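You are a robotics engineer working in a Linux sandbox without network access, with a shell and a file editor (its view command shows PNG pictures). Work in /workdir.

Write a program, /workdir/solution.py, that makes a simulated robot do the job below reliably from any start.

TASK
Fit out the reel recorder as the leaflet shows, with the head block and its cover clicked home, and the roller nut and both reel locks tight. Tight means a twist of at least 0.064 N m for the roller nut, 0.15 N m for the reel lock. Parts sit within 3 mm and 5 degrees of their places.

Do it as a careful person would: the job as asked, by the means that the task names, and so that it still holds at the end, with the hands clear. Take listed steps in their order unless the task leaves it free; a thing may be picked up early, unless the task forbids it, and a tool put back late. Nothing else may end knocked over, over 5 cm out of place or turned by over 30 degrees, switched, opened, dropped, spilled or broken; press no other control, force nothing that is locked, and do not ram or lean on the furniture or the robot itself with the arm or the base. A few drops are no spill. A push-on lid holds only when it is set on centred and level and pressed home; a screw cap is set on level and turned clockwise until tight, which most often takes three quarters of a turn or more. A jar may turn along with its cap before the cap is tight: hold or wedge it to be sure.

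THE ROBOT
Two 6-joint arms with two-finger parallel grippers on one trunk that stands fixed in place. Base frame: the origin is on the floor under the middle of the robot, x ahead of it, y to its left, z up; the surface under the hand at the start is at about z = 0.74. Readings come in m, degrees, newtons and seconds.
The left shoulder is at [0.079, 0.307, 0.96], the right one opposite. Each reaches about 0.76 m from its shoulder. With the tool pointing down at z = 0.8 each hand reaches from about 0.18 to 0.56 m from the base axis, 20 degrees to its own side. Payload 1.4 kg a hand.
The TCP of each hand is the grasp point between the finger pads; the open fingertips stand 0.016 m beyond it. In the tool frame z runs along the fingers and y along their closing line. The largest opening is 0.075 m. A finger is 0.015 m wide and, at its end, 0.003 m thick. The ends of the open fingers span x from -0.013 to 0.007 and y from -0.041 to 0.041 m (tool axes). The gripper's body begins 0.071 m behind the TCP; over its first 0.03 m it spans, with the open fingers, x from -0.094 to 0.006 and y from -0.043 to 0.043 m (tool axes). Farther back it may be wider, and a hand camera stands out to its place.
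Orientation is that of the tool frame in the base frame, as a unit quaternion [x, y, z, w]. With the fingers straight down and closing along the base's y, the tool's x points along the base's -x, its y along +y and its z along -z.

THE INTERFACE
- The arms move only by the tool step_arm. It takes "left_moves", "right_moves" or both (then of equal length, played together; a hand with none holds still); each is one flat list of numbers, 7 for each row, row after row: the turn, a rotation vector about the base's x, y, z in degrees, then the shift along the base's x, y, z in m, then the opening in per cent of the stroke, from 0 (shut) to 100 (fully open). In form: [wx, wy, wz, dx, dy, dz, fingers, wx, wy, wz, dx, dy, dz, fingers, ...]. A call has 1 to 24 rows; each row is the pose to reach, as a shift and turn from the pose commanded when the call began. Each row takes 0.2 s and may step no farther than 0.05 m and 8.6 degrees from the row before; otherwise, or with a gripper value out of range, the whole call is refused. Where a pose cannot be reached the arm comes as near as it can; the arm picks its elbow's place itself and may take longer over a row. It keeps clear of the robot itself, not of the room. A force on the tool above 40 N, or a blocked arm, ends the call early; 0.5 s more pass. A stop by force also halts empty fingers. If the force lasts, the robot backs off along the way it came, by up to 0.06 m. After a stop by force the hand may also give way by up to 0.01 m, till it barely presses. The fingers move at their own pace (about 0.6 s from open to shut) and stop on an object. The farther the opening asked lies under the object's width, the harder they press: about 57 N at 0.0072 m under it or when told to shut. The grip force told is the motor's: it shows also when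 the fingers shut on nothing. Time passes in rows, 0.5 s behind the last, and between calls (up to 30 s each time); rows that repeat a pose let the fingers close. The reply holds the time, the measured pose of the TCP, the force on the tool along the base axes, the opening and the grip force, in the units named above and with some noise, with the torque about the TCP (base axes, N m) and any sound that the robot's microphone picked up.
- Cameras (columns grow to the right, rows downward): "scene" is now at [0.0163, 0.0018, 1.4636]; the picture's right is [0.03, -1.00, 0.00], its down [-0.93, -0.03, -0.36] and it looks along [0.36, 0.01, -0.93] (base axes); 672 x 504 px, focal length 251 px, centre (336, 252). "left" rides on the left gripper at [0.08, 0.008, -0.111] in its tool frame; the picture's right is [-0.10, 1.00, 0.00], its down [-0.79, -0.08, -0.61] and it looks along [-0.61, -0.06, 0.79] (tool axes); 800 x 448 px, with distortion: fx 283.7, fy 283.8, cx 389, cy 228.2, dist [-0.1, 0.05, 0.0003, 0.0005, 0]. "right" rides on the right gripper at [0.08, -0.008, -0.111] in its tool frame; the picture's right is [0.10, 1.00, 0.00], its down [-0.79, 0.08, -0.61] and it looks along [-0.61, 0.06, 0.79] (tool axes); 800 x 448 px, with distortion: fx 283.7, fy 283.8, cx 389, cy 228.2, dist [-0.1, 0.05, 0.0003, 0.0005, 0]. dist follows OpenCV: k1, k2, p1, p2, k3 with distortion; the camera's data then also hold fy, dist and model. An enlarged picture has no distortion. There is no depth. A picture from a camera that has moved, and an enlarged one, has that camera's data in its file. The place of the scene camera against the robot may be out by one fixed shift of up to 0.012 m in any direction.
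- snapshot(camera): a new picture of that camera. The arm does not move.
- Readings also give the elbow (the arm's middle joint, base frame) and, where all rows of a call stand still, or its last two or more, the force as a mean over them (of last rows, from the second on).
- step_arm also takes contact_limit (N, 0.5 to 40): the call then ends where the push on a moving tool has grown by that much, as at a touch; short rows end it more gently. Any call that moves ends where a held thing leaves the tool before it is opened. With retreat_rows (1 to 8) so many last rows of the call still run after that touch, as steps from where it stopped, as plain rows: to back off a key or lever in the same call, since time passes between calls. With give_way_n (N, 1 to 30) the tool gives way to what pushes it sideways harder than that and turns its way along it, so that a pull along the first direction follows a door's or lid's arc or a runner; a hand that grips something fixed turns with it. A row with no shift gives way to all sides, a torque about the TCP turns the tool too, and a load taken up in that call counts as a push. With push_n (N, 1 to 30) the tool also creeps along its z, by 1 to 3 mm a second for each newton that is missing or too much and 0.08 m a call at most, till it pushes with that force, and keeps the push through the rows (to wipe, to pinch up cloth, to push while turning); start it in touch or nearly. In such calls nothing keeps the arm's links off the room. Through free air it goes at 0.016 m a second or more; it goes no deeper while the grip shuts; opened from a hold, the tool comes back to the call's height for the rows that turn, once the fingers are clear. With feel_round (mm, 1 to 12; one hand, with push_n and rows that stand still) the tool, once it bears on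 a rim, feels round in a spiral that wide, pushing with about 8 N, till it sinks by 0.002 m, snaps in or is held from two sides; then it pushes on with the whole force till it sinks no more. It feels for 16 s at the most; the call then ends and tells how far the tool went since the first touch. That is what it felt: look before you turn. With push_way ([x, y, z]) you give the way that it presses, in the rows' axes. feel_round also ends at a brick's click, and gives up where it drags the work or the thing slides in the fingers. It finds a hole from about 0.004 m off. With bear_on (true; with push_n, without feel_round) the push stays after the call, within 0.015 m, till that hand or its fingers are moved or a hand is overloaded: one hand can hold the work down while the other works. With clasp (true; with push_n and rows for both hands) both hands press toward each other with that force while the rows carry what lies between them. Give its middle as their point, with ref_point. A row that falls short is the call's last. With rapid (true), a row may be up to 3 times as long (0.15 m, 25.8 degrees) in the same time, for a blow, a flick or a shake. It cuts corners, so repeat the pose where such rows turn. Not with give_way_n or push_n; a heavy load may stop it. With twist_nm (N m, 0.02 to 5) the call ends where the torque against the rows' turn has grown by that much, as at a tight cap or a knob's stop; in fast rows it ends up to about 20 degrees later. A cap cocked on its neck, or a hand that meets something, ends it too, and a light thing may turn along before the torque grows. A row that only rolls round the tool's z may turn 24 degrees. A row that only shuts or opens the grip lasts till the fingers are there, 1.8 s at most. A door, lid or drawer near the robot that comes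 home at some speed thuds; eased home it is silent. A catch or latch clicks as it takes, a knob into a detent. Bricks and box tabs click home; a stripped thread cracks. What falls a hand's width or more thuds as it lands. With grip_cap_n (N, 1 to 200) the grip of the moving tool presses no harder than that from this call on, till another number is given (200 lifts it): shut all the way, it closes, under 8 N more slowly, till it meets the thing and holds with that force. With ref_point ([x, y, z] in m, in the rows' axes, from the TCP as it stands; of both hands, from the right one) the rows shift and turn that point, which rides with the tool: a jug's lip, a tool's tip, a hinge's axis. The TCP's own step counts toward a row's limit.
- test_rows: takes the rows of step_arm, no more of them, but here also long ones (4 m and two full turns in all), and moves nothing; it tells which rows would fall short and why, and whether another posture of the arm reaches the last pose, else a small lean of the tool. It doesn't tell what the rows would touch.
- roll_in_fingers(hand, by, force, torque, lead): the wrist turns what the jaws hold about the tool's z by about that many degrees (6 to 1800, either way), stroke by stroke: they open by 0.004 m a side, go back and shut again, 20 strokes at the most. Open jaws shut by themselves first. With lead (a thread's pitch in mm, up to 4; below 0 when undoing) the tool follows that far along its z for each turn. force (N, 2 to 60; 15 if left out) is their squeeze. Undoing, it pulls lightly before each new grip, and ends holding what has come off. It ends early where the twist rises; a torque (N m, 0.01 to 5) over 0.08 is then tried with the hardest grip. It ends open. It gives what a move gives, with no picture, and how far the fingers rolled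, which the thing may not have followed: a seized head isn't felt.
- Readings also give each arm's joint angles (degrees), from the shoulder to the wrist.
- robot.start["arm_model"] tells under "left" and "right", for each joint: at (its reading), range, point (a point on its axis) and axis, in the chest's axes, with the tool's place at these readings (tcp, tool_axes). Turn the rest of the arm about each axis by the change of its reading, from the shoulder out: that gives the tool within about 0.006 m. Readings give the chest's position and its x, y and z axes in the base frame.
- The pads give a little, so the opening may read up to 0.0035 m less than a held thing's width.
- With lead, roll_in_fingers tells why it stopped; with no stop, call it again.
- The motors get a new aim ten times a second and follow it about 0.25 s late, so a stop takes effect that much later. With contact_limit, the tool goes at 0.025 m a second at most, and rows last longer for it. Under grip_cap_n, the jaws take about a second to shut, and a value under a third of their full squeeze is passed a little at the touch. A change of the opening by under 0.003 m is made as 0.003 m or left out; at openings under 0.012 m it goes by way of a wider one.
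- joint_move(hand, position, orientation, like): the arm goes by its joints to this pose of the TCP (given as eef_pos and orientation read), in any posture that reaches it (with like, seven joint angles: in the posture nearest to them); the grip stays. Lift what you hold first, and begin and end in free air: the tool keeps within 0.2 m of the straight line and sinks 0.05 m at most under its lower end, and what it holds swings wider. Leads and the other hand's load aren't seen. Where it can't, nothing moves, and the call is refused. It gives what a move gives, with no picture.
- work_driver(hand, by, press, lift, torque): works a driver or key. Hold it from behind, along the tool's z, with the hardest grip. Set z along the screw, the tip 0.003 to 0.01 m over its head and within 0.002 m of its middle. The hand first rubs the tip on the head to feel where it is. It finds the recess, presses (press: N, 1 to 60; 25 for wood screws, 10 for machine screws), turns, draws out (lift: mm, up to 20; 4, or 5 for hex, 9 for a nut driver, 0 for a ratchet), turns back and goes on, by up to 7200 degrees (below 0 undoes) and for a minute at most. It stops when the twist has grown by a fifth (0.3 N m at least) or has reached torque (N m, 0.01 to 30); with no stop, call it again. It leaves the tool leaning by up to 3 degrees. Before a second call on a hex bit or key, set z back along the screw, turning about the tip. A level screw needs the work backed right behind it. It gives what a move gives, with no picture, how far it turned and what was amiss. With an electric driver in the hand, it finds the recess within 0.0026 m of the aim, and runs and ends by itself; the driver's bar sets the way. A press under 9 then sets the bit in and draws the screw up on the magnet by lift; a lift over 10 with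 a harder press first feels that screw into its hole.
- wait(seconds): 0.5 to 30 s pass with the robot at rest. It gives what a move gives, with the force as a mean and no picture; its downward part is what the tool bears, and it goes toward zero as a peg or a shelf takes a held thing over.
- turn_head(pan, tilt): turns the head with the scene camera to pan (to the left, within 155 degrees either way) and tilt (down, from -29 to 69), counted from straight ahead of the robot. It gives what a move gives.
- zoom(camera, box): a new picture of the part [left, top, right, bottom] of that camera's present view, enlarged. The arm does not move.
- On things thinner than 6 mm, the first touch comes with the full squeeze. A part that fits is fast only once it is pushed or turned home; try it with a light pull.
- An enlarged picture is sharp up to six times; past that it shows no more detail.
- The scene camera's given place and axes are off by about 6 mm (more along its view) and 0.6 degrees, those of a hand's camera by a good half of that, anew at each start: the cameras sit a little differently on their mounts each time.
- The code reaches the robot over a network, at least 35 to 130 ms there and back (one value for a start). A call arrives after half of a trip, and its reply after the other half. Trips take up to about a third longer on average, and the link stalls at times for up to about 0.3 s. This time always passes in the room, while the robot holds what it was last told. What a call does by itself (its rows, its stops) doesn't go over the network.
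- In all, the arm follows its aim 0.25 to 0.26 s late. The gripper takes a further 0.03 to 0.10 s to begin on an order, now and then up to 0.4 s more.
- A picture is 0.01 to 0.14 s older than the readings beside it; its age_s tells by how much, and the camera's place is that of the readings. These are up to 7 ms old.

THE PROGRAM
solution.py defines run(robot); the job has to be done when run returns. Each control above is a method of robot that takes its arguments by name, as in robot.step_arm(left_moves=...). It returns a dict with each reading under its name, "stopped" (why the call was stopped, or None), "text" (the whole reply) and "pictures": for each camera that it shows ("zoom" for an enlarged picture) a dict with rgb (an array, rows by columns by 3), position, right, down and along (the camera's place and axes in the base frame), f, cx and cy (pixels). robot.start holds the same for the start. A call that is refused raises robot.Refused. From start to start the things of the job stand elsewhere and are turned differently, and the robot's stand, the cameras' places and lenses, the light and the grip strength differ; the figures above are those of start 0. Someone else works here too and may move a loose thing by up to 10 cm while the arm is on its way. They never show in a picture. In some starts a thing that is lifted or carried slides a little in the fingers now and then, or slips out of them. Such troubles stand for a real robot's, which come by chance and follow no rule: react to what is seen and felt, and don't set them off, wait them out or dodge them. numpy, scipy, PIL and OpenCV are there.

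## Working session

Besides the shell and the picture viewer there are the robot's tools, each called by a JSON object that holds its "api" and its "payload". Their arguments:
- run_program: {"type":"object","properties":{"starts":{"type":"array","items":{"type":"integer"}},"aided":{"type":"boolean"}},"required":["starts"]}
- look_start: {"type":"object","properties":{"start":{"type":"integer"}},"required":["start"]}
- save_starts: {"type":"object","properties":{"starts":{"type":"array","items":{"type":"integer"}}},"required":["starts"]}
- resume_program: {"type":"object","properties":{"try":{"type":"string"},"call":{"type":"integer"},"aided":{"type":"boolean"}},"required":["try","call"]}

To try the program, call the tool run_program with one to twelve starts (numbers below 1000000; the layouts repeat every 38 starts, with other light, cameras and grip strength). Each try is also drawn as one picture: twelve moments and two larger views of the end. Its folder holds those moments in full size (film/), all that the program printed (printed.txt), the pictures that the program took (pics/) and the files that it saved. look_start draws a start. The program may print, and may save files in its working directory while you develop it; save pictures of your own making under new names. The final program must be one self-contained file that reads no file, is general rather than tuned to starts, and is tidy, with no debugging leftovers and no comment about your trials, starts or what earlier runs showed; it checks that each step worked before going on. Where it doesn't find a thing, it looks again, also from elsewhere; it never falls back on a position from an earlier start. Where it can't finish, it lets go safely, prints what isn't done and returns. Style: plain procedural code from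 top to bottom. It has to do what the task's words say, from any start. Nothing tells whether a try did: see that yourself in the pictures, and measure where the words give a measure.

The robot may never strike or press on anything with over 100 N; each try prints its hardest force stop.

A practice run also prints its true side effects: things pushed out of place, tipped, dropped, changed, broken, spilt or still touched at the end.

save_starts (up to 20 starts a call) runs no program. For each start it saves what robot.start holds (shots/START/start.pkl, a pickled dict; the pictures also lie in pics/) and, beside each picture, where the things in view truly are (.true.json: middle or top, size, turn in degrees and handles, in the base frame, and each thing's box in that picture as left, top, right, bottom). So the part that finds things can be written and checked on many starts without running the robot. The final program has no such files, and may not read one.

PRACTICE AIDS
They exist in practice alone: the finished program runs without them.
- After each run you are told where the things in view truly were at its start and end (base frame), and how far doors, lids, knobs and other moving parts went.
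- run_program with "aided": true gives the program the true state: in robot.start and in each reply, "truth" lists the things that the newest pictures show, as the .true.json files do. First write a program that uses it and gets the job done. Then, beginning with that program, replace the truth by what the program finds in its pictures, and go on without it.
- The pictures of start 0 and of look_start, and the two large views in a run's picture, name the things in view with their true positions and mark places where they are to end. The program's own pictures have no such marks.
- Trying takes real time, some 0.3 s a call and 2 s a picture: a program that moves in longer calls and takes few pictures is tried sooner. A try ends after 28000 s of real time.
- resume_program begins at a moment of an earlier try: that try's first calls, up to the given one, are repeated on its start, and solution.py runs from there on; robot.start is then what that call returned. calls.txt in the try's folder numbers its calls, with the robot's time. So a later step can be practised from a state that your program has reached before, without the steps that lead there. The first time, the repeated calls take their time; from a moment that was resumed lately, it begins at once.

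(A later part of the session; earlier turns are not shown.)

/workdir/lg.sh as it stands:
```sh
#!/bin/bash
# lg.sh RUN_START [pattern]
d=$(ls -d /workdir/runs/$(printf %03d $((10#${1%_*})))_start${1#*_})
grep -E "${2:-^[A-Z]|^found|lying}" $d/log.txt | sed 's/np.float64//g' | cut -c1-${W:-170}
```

View /workdir/runs/014_start40/film.png

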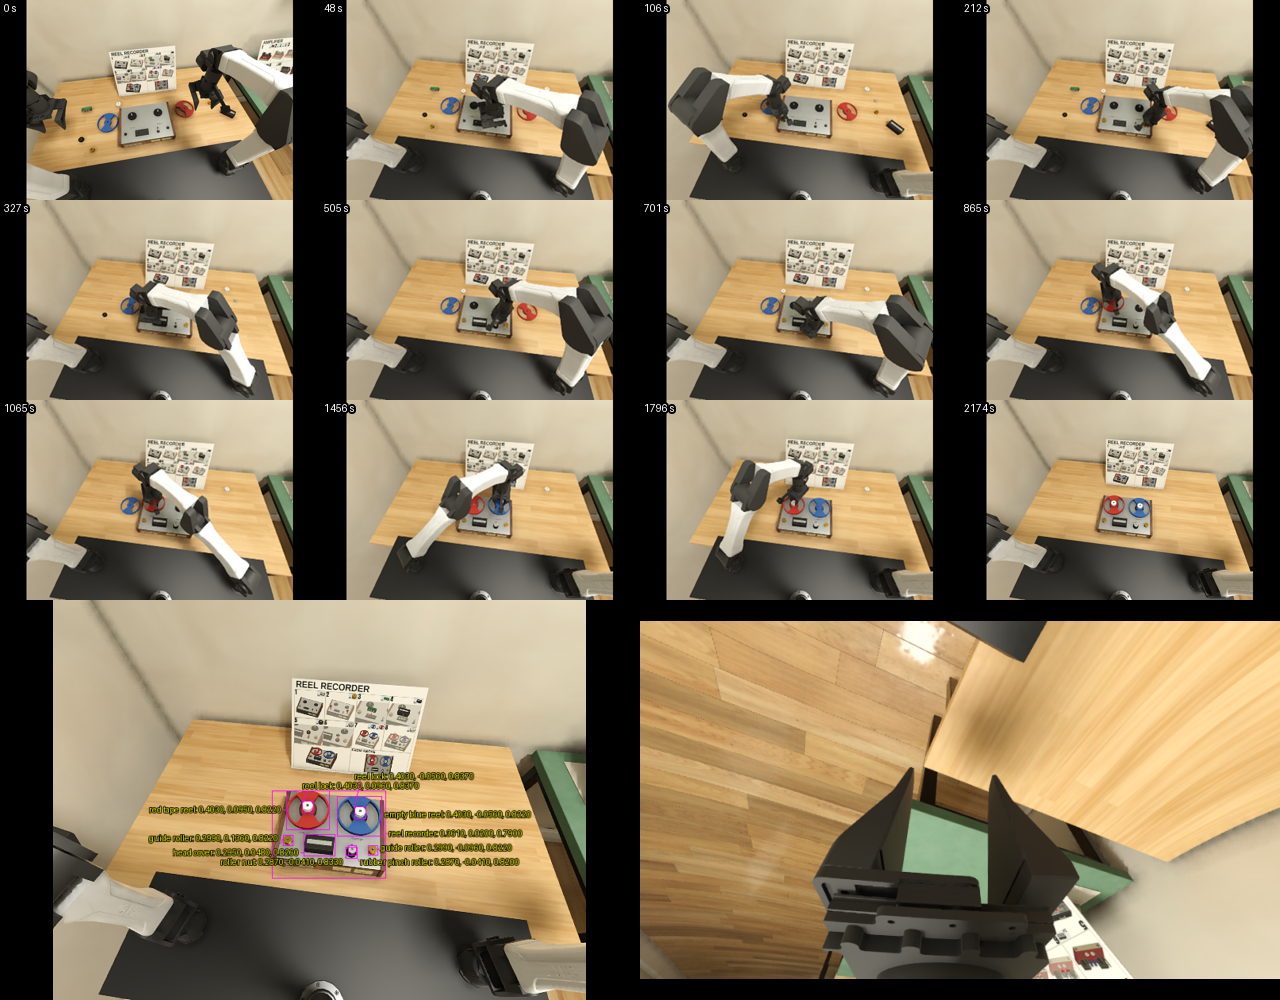

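```bash
cd /workdir && awk '/PLAN red reel/{n++} n==1' runs/014_start40/log.txt | sed -n 28,62p | cut -c1-330; for s in 49 51; do echo == $s; W=130 ./lg.sh 14_$s 'PLAN|CONTACT|FITTED|STROKES|STEP|lying|lined|stroke' | sed 's/[()]//g' | head -60; done
```

```text
[541 t818 r send8] p [ 432.19 -244.06  759.11] lag [-0.45  1.5  -1.13 -0.2   0.22  3.26] F [-4.3, -0.1, 2.9] op 65.4  
  settle 0 [-3.09  1.55 -1.68  0.9   1.16 -2.62]
[542 t820 r send6] p [ 431.79 -242.39  758.74] lag [-0.24  1.39 -0.2   0.09  0.05  3.54] F [-0.2, 0.0, 2.4] op 65.4  
  settle 1 [-2.67 -0.15 -1.32  0.85  1.16 -2.89]
[543 t822 r send6] p [ 431.71 -243.    759.6 ] lag [-0.13  0.01 -0.17  0.82  0.39  2.98] F [4.2, -0.1, -0.4] op 65.4  
  settle 2 [-2.63  0.66 -2.16  1.31  1.17 -2.29]
[544 t823 r send6] p [ 431.8  -242.42  758.81] lag [-0.09  1.33 -0.14  0.12  0.03  3.06] F [0.8, -1.0, 6.5] op 65.4  
  settle 3 [-2.71  0.06 -1.36  1.32  1.2  -2.56]
[545 t825 r send6] p [ 430.46 -240.4   758.95] lag [-0.23  0.08 -0.06 -0.39  0.57  1.62] F [4.4, 0.9, 1.5] op 50.1 {'grip_cap_n': 30} 
[545 t825 r gripped0] p [ 430.46 -240.4   758.95] lag [-0.23  0.08 -0.06 -0.39  0.57  1.62] F [4.4, 0.9, 1.5] op 50.1  
[546 t827 r send5] p [ 428.74 -241.33  781.6 ] lag [-0.07 -1.23 -1.88  1.39  0.11  2.5 ] F [-0.7, -1.2, -3.7] op 50.1  
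  pic 164 (call 548) snapshot {'camera': 'right'}
  pic 165 (call 549) zoom {'camera': 'right', 'box': [116, 0, 727, 341]}
  held 0.76 440 [ 0.95 -1.67  0.51 -0.29 -1.95  0.51]
travel right 0.17 0 0.01 [51.35 61.02 19.54 84.8  11.73 32.4 ]
[550 t832 r send19] p [389.79 101.72 882.92] lag [-0.52  0.    0.9  -1.24  0.4   3.24] F [-6.7, -9.6, -2.7] op 50.1  
  pic 166 (call 552) snapshot {'camera': 'right'}
  pic 167 (call 553) zoom {'camera': 'right', 'box': [123, 0, 724, 336]}
  held 0.77 448 [-0.03  0.   -0.02 -0.01  0.02  0.05]
  deck 0.8 127 [ 1.75  3.61  0.97  0.22  0.25 -0.13] [0.27 0.18 0.28 0.33 0.27 0.13]
[554 t836 r send6] p [393.37  96.09 866.02] lag [-0.65 -2.74  1.73 -1.48 -0.67  3.25] F [9.0, 12.3, 0.2] op 50.1  
  settle 0 [ 2.56  1.24  4.45  1.48 -0.36 -2.9 ]
[555 t838 r send6] p [395.67  98.04 872.81] lag [-0.3  -2.18  1.28 -0.65  0.3   3.16] F [4.3, 5.3, -0.5] op 50.1  
  settle 1 [-0.23 -0.69 -2.44  1.53  1.01 -2.64]
[556 t839 r send6] p [395.52  97.76 881.45] lag [-0.7  -0.29  2.13 -1.04 -0.97  3.45] F [-4.5, -6.3, -0.4] op 50.1  
  settle 2 [  0.15  -0.64 -11.04   0.97   0.41  -3.07]
[557 t841 r send6] p [394.38  96.26 865.8 ] lag [-0.28  0.3   0.69 -0.4   0.34  3.29] F [-7.7, -10.7, -2.1] op 50.1  
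  settle 3 [ 1.42  1.56  4.65  2.81 -0.04 -2.6 ]
  pic 168 (call 558) snapshot {'camera': 'right'}
  deck 0.78 137 [-0.22  0.51  1.03 -0.35  0.03  0.17] [0.24 0.16 0.22 0.28 0.19 0.09]
[559 t843 r send7] p [393.31  96.33 864.66] lag [-0.53 -2.78  1.72 -1.37 -1.02  3.18] F [8.7, 11.7, 0.9] op 50.1  
  settle 0 [ 0.89  6.86  1.64  1.6  -0.06 -2.64]
[560 t845 r send6] p [393.05 100.93 867.89] lag [-0.27 -0.11  0.46 -1.36 -0.84  3.57] F [-4.4, -6.7, -1.1] op 50.1  
  settle 1 [ 1.52  2.55 -1.62  0.81  0.33 -3.14]
[561 t847 r send6] p [395.48 101.93 862.68] lag [-0.06  0.26  1.16 -1.07  0.43  3.49] F [-3.7, -5.7, 0.0] op 50.1  
== 49
PLAN guide roller right 6 2.2 False call 45
  lying guide roller [0.89] 183 match 0.48 [-0.33  7.83  5.04 -0.45  0.64  0.  ] z 0.745
  lying guide roller [0.96] 335 match 0.41 [-1.04  0.38 -0.9  -0.63  0.83 -0.  ] z 0.7441
  lined up 1 roll -61
CONTACT guide roller [ 4.26 -0.04  2.68  0.07 -1.2  -1.88]
  lined up 7 roll -64
CONTACT guide roller [ 0.99  0.58 -0.04  0.83 -0.55  0.66]
CONTACT guide roller [ 1.    0.59 -0.06  0.82 -0.54  0.66]
  lined up 7 roll -65
CONTACT guide roller [ 0.1   1.05 -0.11  0.92 -0.65  2.16]
CONTACT guide roller [ 0.15  1.28 -0.26  1.03 -0.62  2.15]
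  lined up 6 roll -64
CONTACT guide roller [  0.14   0.01 -12.67   0.87  -1.22   1.13]
FITTED guide roller 0.79 275 [-0.01  0.22  0.7  -0.22 -0.1  -0.  ] False
STEP guide roller True call 162 t 216.9 cpu 22
PLAN guide roller left 12 2.5 False call 162
  lying guide roller [0.82] 179 match 0.92 [ 1.81 -3.98  7.34 -1.52  0.07 -0.  ] z 0.7473
  lying guide roller [0.89] 342 match 0.82 [ 1.72  0.26  0.47 -1.89 -0.05  0.  ] z 0.7478
  lined up 2 roll -51
CONTACT guide roller [ 3.46 -0.24  1.53 -0.55 -1.08 -0.35]
  lined up 3 roll -55
CONTACT guide roller [  0.31  -0.32 -17.07   0.34  -1.3    3.8 ]
FITTED guide roller 0.79 270 [ 0.15  0.65  1.25 -0.48  0.33 -0.  ] False
STEP guide roller True call 220 t 293.7 cpu 26
PLAN head block left 0 1.4 False call 220
  lying head block [1.0, 0.9] 402 match 0.81 [-1.58 -4.52  2.81 -1.37  0.03  0.04] z 0.7428
  lying head block [1.0, 0.91] 688 match 0.78 [-0.41  0.46  0.05 -1.34  0.07 -0.13] z 0.7429
  lined up 2 roll 51
CONTACT head block [ 3.78 -0.43  0.89  0.12 -0.67  0.11]
  lined up 3 roll 51
CONTACT head block [-0.35 -0.54 -9.69  0.32  0.69 -0.06]
FITTED head block 0.91 603 [ 0.    0.4   1.43 -0.67  0.22  0.31] True
STEP head block True call 281 t 376.0 cpu 32
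PLAN head cover left 0 3.6 False call 281
  lying head cover [0.92] 326 match 0.42 [ 2.48 -2.25  1.34  0.64 -0.11  0.33] z 0.7413
  lying head cover [0.9] 454 match 0.15 [ 1.34  1.16  1.5   0.98 -0.27 -0.12] z 0.7428
PLAN head cover left 0 3.6 False call 323
  lying head cover [0.92] 323 match 0.32 [ 3.59 -1.22  1.56  0.76 -0.07  0.13] z 0.7416
  lying head cover [0.91] 448 match 0.25 [-0.56  0.17  1.45  0.82 -0.02  0.07] z 0.743
PLAN head cover left 0 3.6 False call 364
  lying head cover [0.92] 323 match 0.18 [ 3.89 -1.42  1.62  0.75 -0.1   0.1 ] z 0.7416
  lying head cover [0.91] 448 match 0.27 [-0.52 -0.05  1.2   0.66  0.08  0.14] z 0.7428
PLAN head cover left 0 3.7 False call 405
  lying head cover [0.91] 323 match 0.22 [ 3.85 -1.17  1.7   0.69 -0.1   0.15] z 0.7417
  lying head cover [0.91] 447 match 0.21 [-0.33  0.18  1.52  0.71  0.1   0.08] z 0.7432
PLAN head cover left 0 3.7 False call 446
  lying head cover [0.92] 322 match 0.21 [ 3.87 -1.2   1.64  0.74 -0.08  0.16] z 0.7416
  lying head cover [0.9] 449 match 0.05 [-0.24  0.32  1.33  0.89 -0.14  0.01] z 0.743
PLAN head cover left 0 3.6 False call 488
  lying head cover [0.92] 323 match 0.29 [ 4.12 -1.46  1.51  0.67 -0.09  0.05] z 0.7415
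  lying head cover [0.91] 448 match 0.14 [-0.41  0.27  1.77  0.77  0.07  0.07] z 0.7433
PLAN head cover left 0 3.6 False call 529
  lying head cover [0.92] 326 match 0.18 [ 4.21 -1.24  1.77  0.71 -0.13  0.1 ] z 0.7418
  lying head cover [0.91] 452 match 0.15 [-0.81  0.11  1.26  0.79  0.05  0.12] z 0.743
STEP head cover False call 553 t 833.5 cpu 107
== 51
PLAN guide roller right 0 1.4 False call 44
  lying guide roller [0.73] 180 match 0.73 [ 1.11  1.33  3.1  -0.76  0.94  0.  ] z 0.7431
  lying guide roller [0.72] 306 match 0.78 [ 0.34 -0.15 -0.21 -0.93  0.97  0.  ] z 0.7429
PLAN guide roller right 0 1.4 False call 85
  lying guide roller [0.75] 181 match 0.79 [ 1.06  1.42  3.22 -0.77  0.89  0.  ] z 0.7432
  lying guide roller [0.73] 305 match 0.8 [ 0.15 -0.17 -0.44 -0.92  1.05  0.  ] z 0.7428
PLAN guide roller right 0 1.4 False call 126
  lying guide roller [0.74] 179 match 0.62 [ 1.06  1.22  3.08 -0.77  0.97  0.  ] z 0.7431
  lying guide roller [0.73] 303 match 0.76 [ 0.61  0.31 -0.16 -0.93  0.9   0.  ] z 0.7429
PLAN guide roller right 0 1.4 False call 167
  lying guide roller [0.88] 187 match 0.51 [ 1.6   1.15  2.83 -0.86  0.73  0.  ] z 0.7428
  lying guide roller [0.82] 285 match 0.71 [-0.49  0.21  0.48 -0.96  0.92  0.  ] z 0.7433
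PLAN guide roller right 0 1.4 False call 208
  lying guide roller [0.73] 181 match 0.71 [ 1.22  1.34  3.27 -0.8   0.86  0.  ] z 0.7433
  lying guide roller [0.73] 306 match 0.74 [ 0.62 -0.09 -0.85 -0.74  0.79 -0.  ] z 0.7424
PLAN guide roller right 0 1.4 False call 249
  lying guide roller [0.76] 182 match 0.7 [ 1.3   1.    2.85 -0.59  0.76 -0.  ] z 0.7428
  lying guide roller [0.73] 295 match 0.87 [ 0.5   0.44  0.07 -0.75  0.78 -0.  ] z 0.7429
PLAN guide roller right 0 1.4 False call 290
  lying guide roller [0.74] 179 match 0.73 [ 1.39  1.18  3.03 -0.72  0.75  0.  ] z 0.743
  lying guide roller [0.72] 301 match 0.74 [ 0.33  0.23 -0.22 -0.85  0.91  0.  ] z 0.7428
STEP guide roller False call 315 t 443.0 cpu 97
```

```bash
cd /workdir && awk '/PLAN head cover/{n++} n==1' runs/014_start49/log.txt | grep -v "pic " | head -32 | cut -c1-420; echo; awk '/PLAN guide/{n++} n==1' runs/014_start51/log.txt | grep -v "pic " | head -32 | cut -c1-420; grep -c bearings runs/014*/log.txt
```

```text
PLAN head cover left 0 3.6 False call 281
travel left 0.17 0 0.01 [-71.88  50.6   55.54  72.24   1.55 107.28]
[282 t382 l send21] p [ 264.25 -131.18  822.58] lag [-0.17  1.56  1.21 -1.98 -0.71  0.7 ] F [0.9, -0.8, 2.7] op 59.2  left hand out of reach, approached as far as the arm can: row 19 (row 19: the arm would meet the robot's body; short by 0.004 m and 0.0 degrees)
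[283 t383 l bearings0] p [ 265.36 -133.26  823.18] lag [-0.03  0.09 -0.06  0.58  0.01  0.  ] F [1.9, -2.5, 0.8] op 59.2  
[284 t384 l send5] p [ 266.86 -132.57  822.42] lag [ 0.22  1.55  1.15 -1.33 -0.63  0.7 ] F [-1.1, 1.8, 2.9] op 59.2  left hand out of reach, approached as far as the arm can: row 3 (row 3: the arm would meet the robot's body; short by 0.005 m and 0.0 degrees)
  lying head cover [np.float64(0.92)] 326 match 0.42 [ 2.48 -2.25  1.34  0.64 -0.11  0.33] z 0.7413
[288 t387 l send5] p [ 266.87 -132.37  822.11] lag [-0.62  2.88  4.44 -5.82  0.57 -0.95] F [-1.2, 1.6, 1.3] op 59.2  left hand out of reach, approached as far as the arm can: row 1 (row 1: the arm would meet the robot's body; short by 0.007 m and 1.0 degrees)
  settle 0 [ -3.41   2.02 -27.77   0.07  -0.     0.08]
[289 t389 l send7] p [ 269.15 -130.34  818.28] lag [-0.37 -0.04  5.8  -6.77  1.24 -1.02] F [2.4, -8.2, -1.3] op 59.2  
  settle 1 [ -5.68  -0.04 -23.95   0.06  -0.01   0.73]
[290 t391 l send7] p [ 269.68 -134.42  819.27] lag [-0.7   2.36  3.65 -5.14  0.48 -2.06] F [-3.3, 9.9, 0.3] op 59.2  
  settle 2 [ -6.26   3.51 -24.94  -1.01   0.08   0.99]
[291 t393 l send7] p [ 268.06 -129.75  812.19] lag [-0.71 -0.04  4.47 -5.54  1.06 -1.98] F [2.6, -8.7, -0.6] op 59.2  
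  settle 3 [ -4.51  -1.41 -17.86  -1.53  -0.19   0.88]
[292 t395 l send6] p [ 267.86 -131.57  814.35] lag [-0.76 -0.14  5.2  -6.16  1.06 -1.77] F [3.2, -8.3, -0.1] op 59.2  
  settle 4 [ -4.35   0.51 -20.02  -1.31  -0.1    0.94]
[293 t397 l send6] p [ 269.62 -129.98  814.85] lag [-0.36 -0.12  5.21 -6.31  1.59 -1.64] F [2.2, -7.4, -0.7] op 59.2  
  settle 5 [ -5.96  -1.11 -20.53  -1.38  -0.4    0.63]
[294 t399 l send7] p [ 268.09 -130.24  813.77] lag [-0.74 -0.14  5.06 -6.16  0.34 -1.96] F [4.4, -8.4, -1.2] op 59.2  
  settle 6 [ -4.59  -0.9  -19.44  -1.48  -0.08   0.7 ]
[295 t400 l send6] p [ 268.18 -130.82  812.66] lag [-0.66 -0.16  4.81 -5.72  1.12 -1.63] F [3.1, -8.5, -1.2] op 59.2  
  settle 7 [ -4.71  -0.22 -18.33  -1.29  -0.02   0.75]
[296 t402 l send6] p [ 268.   -130.43  811.73] lag [-0.84 -0.12  4.55 -5.53  1.17 -1.84] F [3.3, -9.7, -0.5] op 59.2  
  settle 8 [ -4.48  -0.6  -17.4   -1.27  -0.12   0.78]
  lying head cover [np.float64(0.9)] 454 match 0.15 [ 1.34  1.16  1.5   0.98 -0.27 -0.12] z 0.7428
[299 t405 l send9] p [ 268.09 -132.36  817.75] lag [ -1.1    3.62   7.54 -11.15   1.05  -1.83] F [1.1, -0.4, 1.2] op 59.2  left hand out of reach, approached as far as the arm can: row 4 (row 4: the arm would meet the robot's body; short by 0.004 m and 0.0 degrees)
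  settle 0 [ -5.82  -0.01 -46.92  -1.36  -0.04   0.78]
[300 t407 l send10] p [ 269.76 -126.21  813.48] lag [ -0.57   1.07   8.11 -11.4    2.02  -1.71] F [3.2, -10.3, -1.4] op 59.2  
  settle 1 [ -7.38  -6.04 -42.66  -1.09  -0.25   0.9 ]
[301 t410 l send9] p [ 271.25 -131.86  824.02] lag [ -1.16   4.27   7.66 -11.11   0.62  -2.64] F [0.8, -0.3, 2.3] op 59.2  
  settle 2 [ -9.16  -0.51 -53.18  -1.34   0.32   1.25]
[302 t413 l send11] p [ 268.99 -125.66  814.7 ] lag [ -0.99   1.08   8.37 -11.77   1.62  -2.53] F [3.3, -10.1, -0.9] op 59.2  

PLAN guide roller right 0 1.4 False call 44
travel right 0 0 0.001 [-51.62   7.98 125.95  48.22  -0.41  40.29]
[45 t78 r send11] p [ 206.32 -446.6   821.41] lag [ 2.95  1.13  3.85 -5.53 -0.42  5.32] F [-0.7, -0.9, 2.7] op 40.0  right hand out of reach, approached as far as the arm can: row 8 (row 8: the arm would meet the robot's body; short by 0.008 m and 1.0 degrees)
[46 t79 r bearings0] p [ 208.09 -448.96  820.66] lag [ 0.11  0.02 -0.1   0.78 -0.01 -0.61] F [-0.3, 1.4, 0.1] op 40.0  
[47 t80 r send5] p [ 207.17 -444.64  817.5 ] lag [ 2.52  1.14  2.77 -4.06  0.63  4.05] F [-1.1, -1.5, 1.5] op 40.0  right hand out of reach, approached as far as the arm can: row 1 (row 1: the arm would meet the robot's body; short by 0.003 m and 0.0 degrees)
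  lying guide roller [np.float64(0.73)] 180 match 0.73 [ 1.11  1.33  3.1  -0.76  0.94  0.  ] z 0.7431
[51 t82 r send5] p [ 207.54 -444.18  802.59] lag [ 2.88  3.88  4.15 -8.46 -0.41  4.59] F [-0.5, 0.1, 2.5] op 40.0  right hand out of reach, approached as far as the arm can: row 3 (row 3: the arm would meet the robot's body; short by 0.008 m and 0.0 degrees)
  settle 0 [  7.84   7.79 -22.47  -1.26  -0.73  -1.45]
[52 t84 r send7] p [ 206.6  -447.15  803.72] lag [ 3.33  3.7   4.28 -7.97 -0.01  4.8 ] F [-1.3, -1.9, 3.7] op 40.0  
  settle 1 [  8.69  10.83 -23.59  -1.03  -0.53  -3.  ]
[53 t86 r send7] p [ 205.4  -447.21  803.22] lag [ 3.52  3.86  4.07 -7.71  0.04  5.16] F [-0.7, -1.5, 3.5] op 40.0  
  settle 2 [  9.84  10.89 -23.1   -1.02  -0.46  -4.08]
[54 t88 r send7] p [ 205.1  -446.99  802.76] lag [ 3.49  3.65  4.32 -8.01 -0.06  5.03] F [-0.1, -1.1, 3.8] op 40.0  
  settle 3 [ 10.22  10.58 -22.64  -1.31  -0.73  -4.51]
[55 t90 r send7] p [ 205.52 -447.07  802.58] lag [ 3.46  3.38  4.22 -7.8  -0.01  5.02] F [0.3, -2.4, 1.7] op 40.0  
  settle 4 [  9.77  10.69 -22.46  -1.22  -0.67  -4.76]
[56 t92 r send7] p [ 204.17 -445.8   802.6 ] lag [ 3.53  3.61  4.21 -8.01  0.03  5.17] F [-0.8, -1.4, 2.1] op 40.0  
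  settle 5 [ 11.17   9.35 -22.47  -1.47  -0.81  -4.91]
[57 t94 r send7] p [ 205.12 -446.98  802.47] lag [ 3.51  3.42  4.14 -7.76 -0.03  5.16] F [-0.6, -2.0, 1.9] op 40.0  
  settle 6 [ 10.17  10.6  -22.34  -1.21  -0.66  -4.99]
[58 t96 r send7] p [ 206.54 -446.21  803.16] lag [ 3.33  3.58  4.33 -8.05  0.04  4.83] F [-1.1, -2.2, 3.4] op 40.0  
  settle 7 [  8.76   9.81 -23.03  -1.3   -0.69  -4.88]
[59 t98 r send7] p [ 205.9  -445.63  802.12] lag [ 3.14  3.39  4.34 -8.03 -0.03  4.82] F [0.1, -1.9, 2.0] op 40.0  
  settle 8 [  9.47   9.15 -21.99  -1.54  -0.91  -4.88]
  lying guide roller [np.float64(0.72)] 306 match 0.78 [ 0.34 -0.15 -0.21 -0.93  0.97  0.  ] z 0.7429
[62 t101 r send9] p [ 207.9  -447.15  784.27] lag [ 3.28  4.56  3.91 -8.37  0.58  5.06] F [-1.6, -1.6, 3.3] op 40.0  
  settle 0 [  7.76  10.8  -22.86  -0.65  -0.52  -1.52]
[63 t102 r send7] p [ 207.71 -446.54  785.09] lag [ 3.36  4.35  3.93 -8.16  0.11  5.08] F [-2.3, -1.3, 3.2] op 40.0  
  settle 1 [  7.91  10.11 -23.68  -0.92  -0.57  -3.77]
[64 t104 r send7] p [ 206.54 -445.78  784.07] lag [ 3.19  4.23  3.64 -7.9   0.09  4.86] F [-0.9, -1.0, 3.3] op 40.0  
  settle 2 [  9.07   9.29 -22.65  -1.12  -0.59  -4.36]
[65 t106 r send7] p [ 207.24 -447.53  785.4 ] lag [ 3.23  4.27  4.1  -8.38 -0.03  4.89] F [-1.3, -1.9, 3.4] op 40.0  
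runs/014_start40/log.txt:0
runs/014_start49/log.txt:8
runs/014_start51/log.txt:14
runs/014_start54/log.txt:15
```

```bash
cd /workdir && ls && wc -l src/*
```

```text
__pycache__
build.py
core.py
dev.py
devlib.txt
ed.py
exp1.py
exp2.py
kin0.py
lg.sh
lib0.py
mc.py
mont.py
mp.py
pfit.py
pics
runs
shots
solution.py
src
start0
tmp
vis0.py
   82 src/a_geometry.py
  145 src/b_shapes.py
  179 src/c_vision.py
  103 src/d_arm.py
  140 src/e_motion.py
  107 src/f_looking.py
  222 src/g_planning.py
  193 src/h_survey.py
  305 src/i_handling.py
   97 src/j_job.py
 1573 total
```

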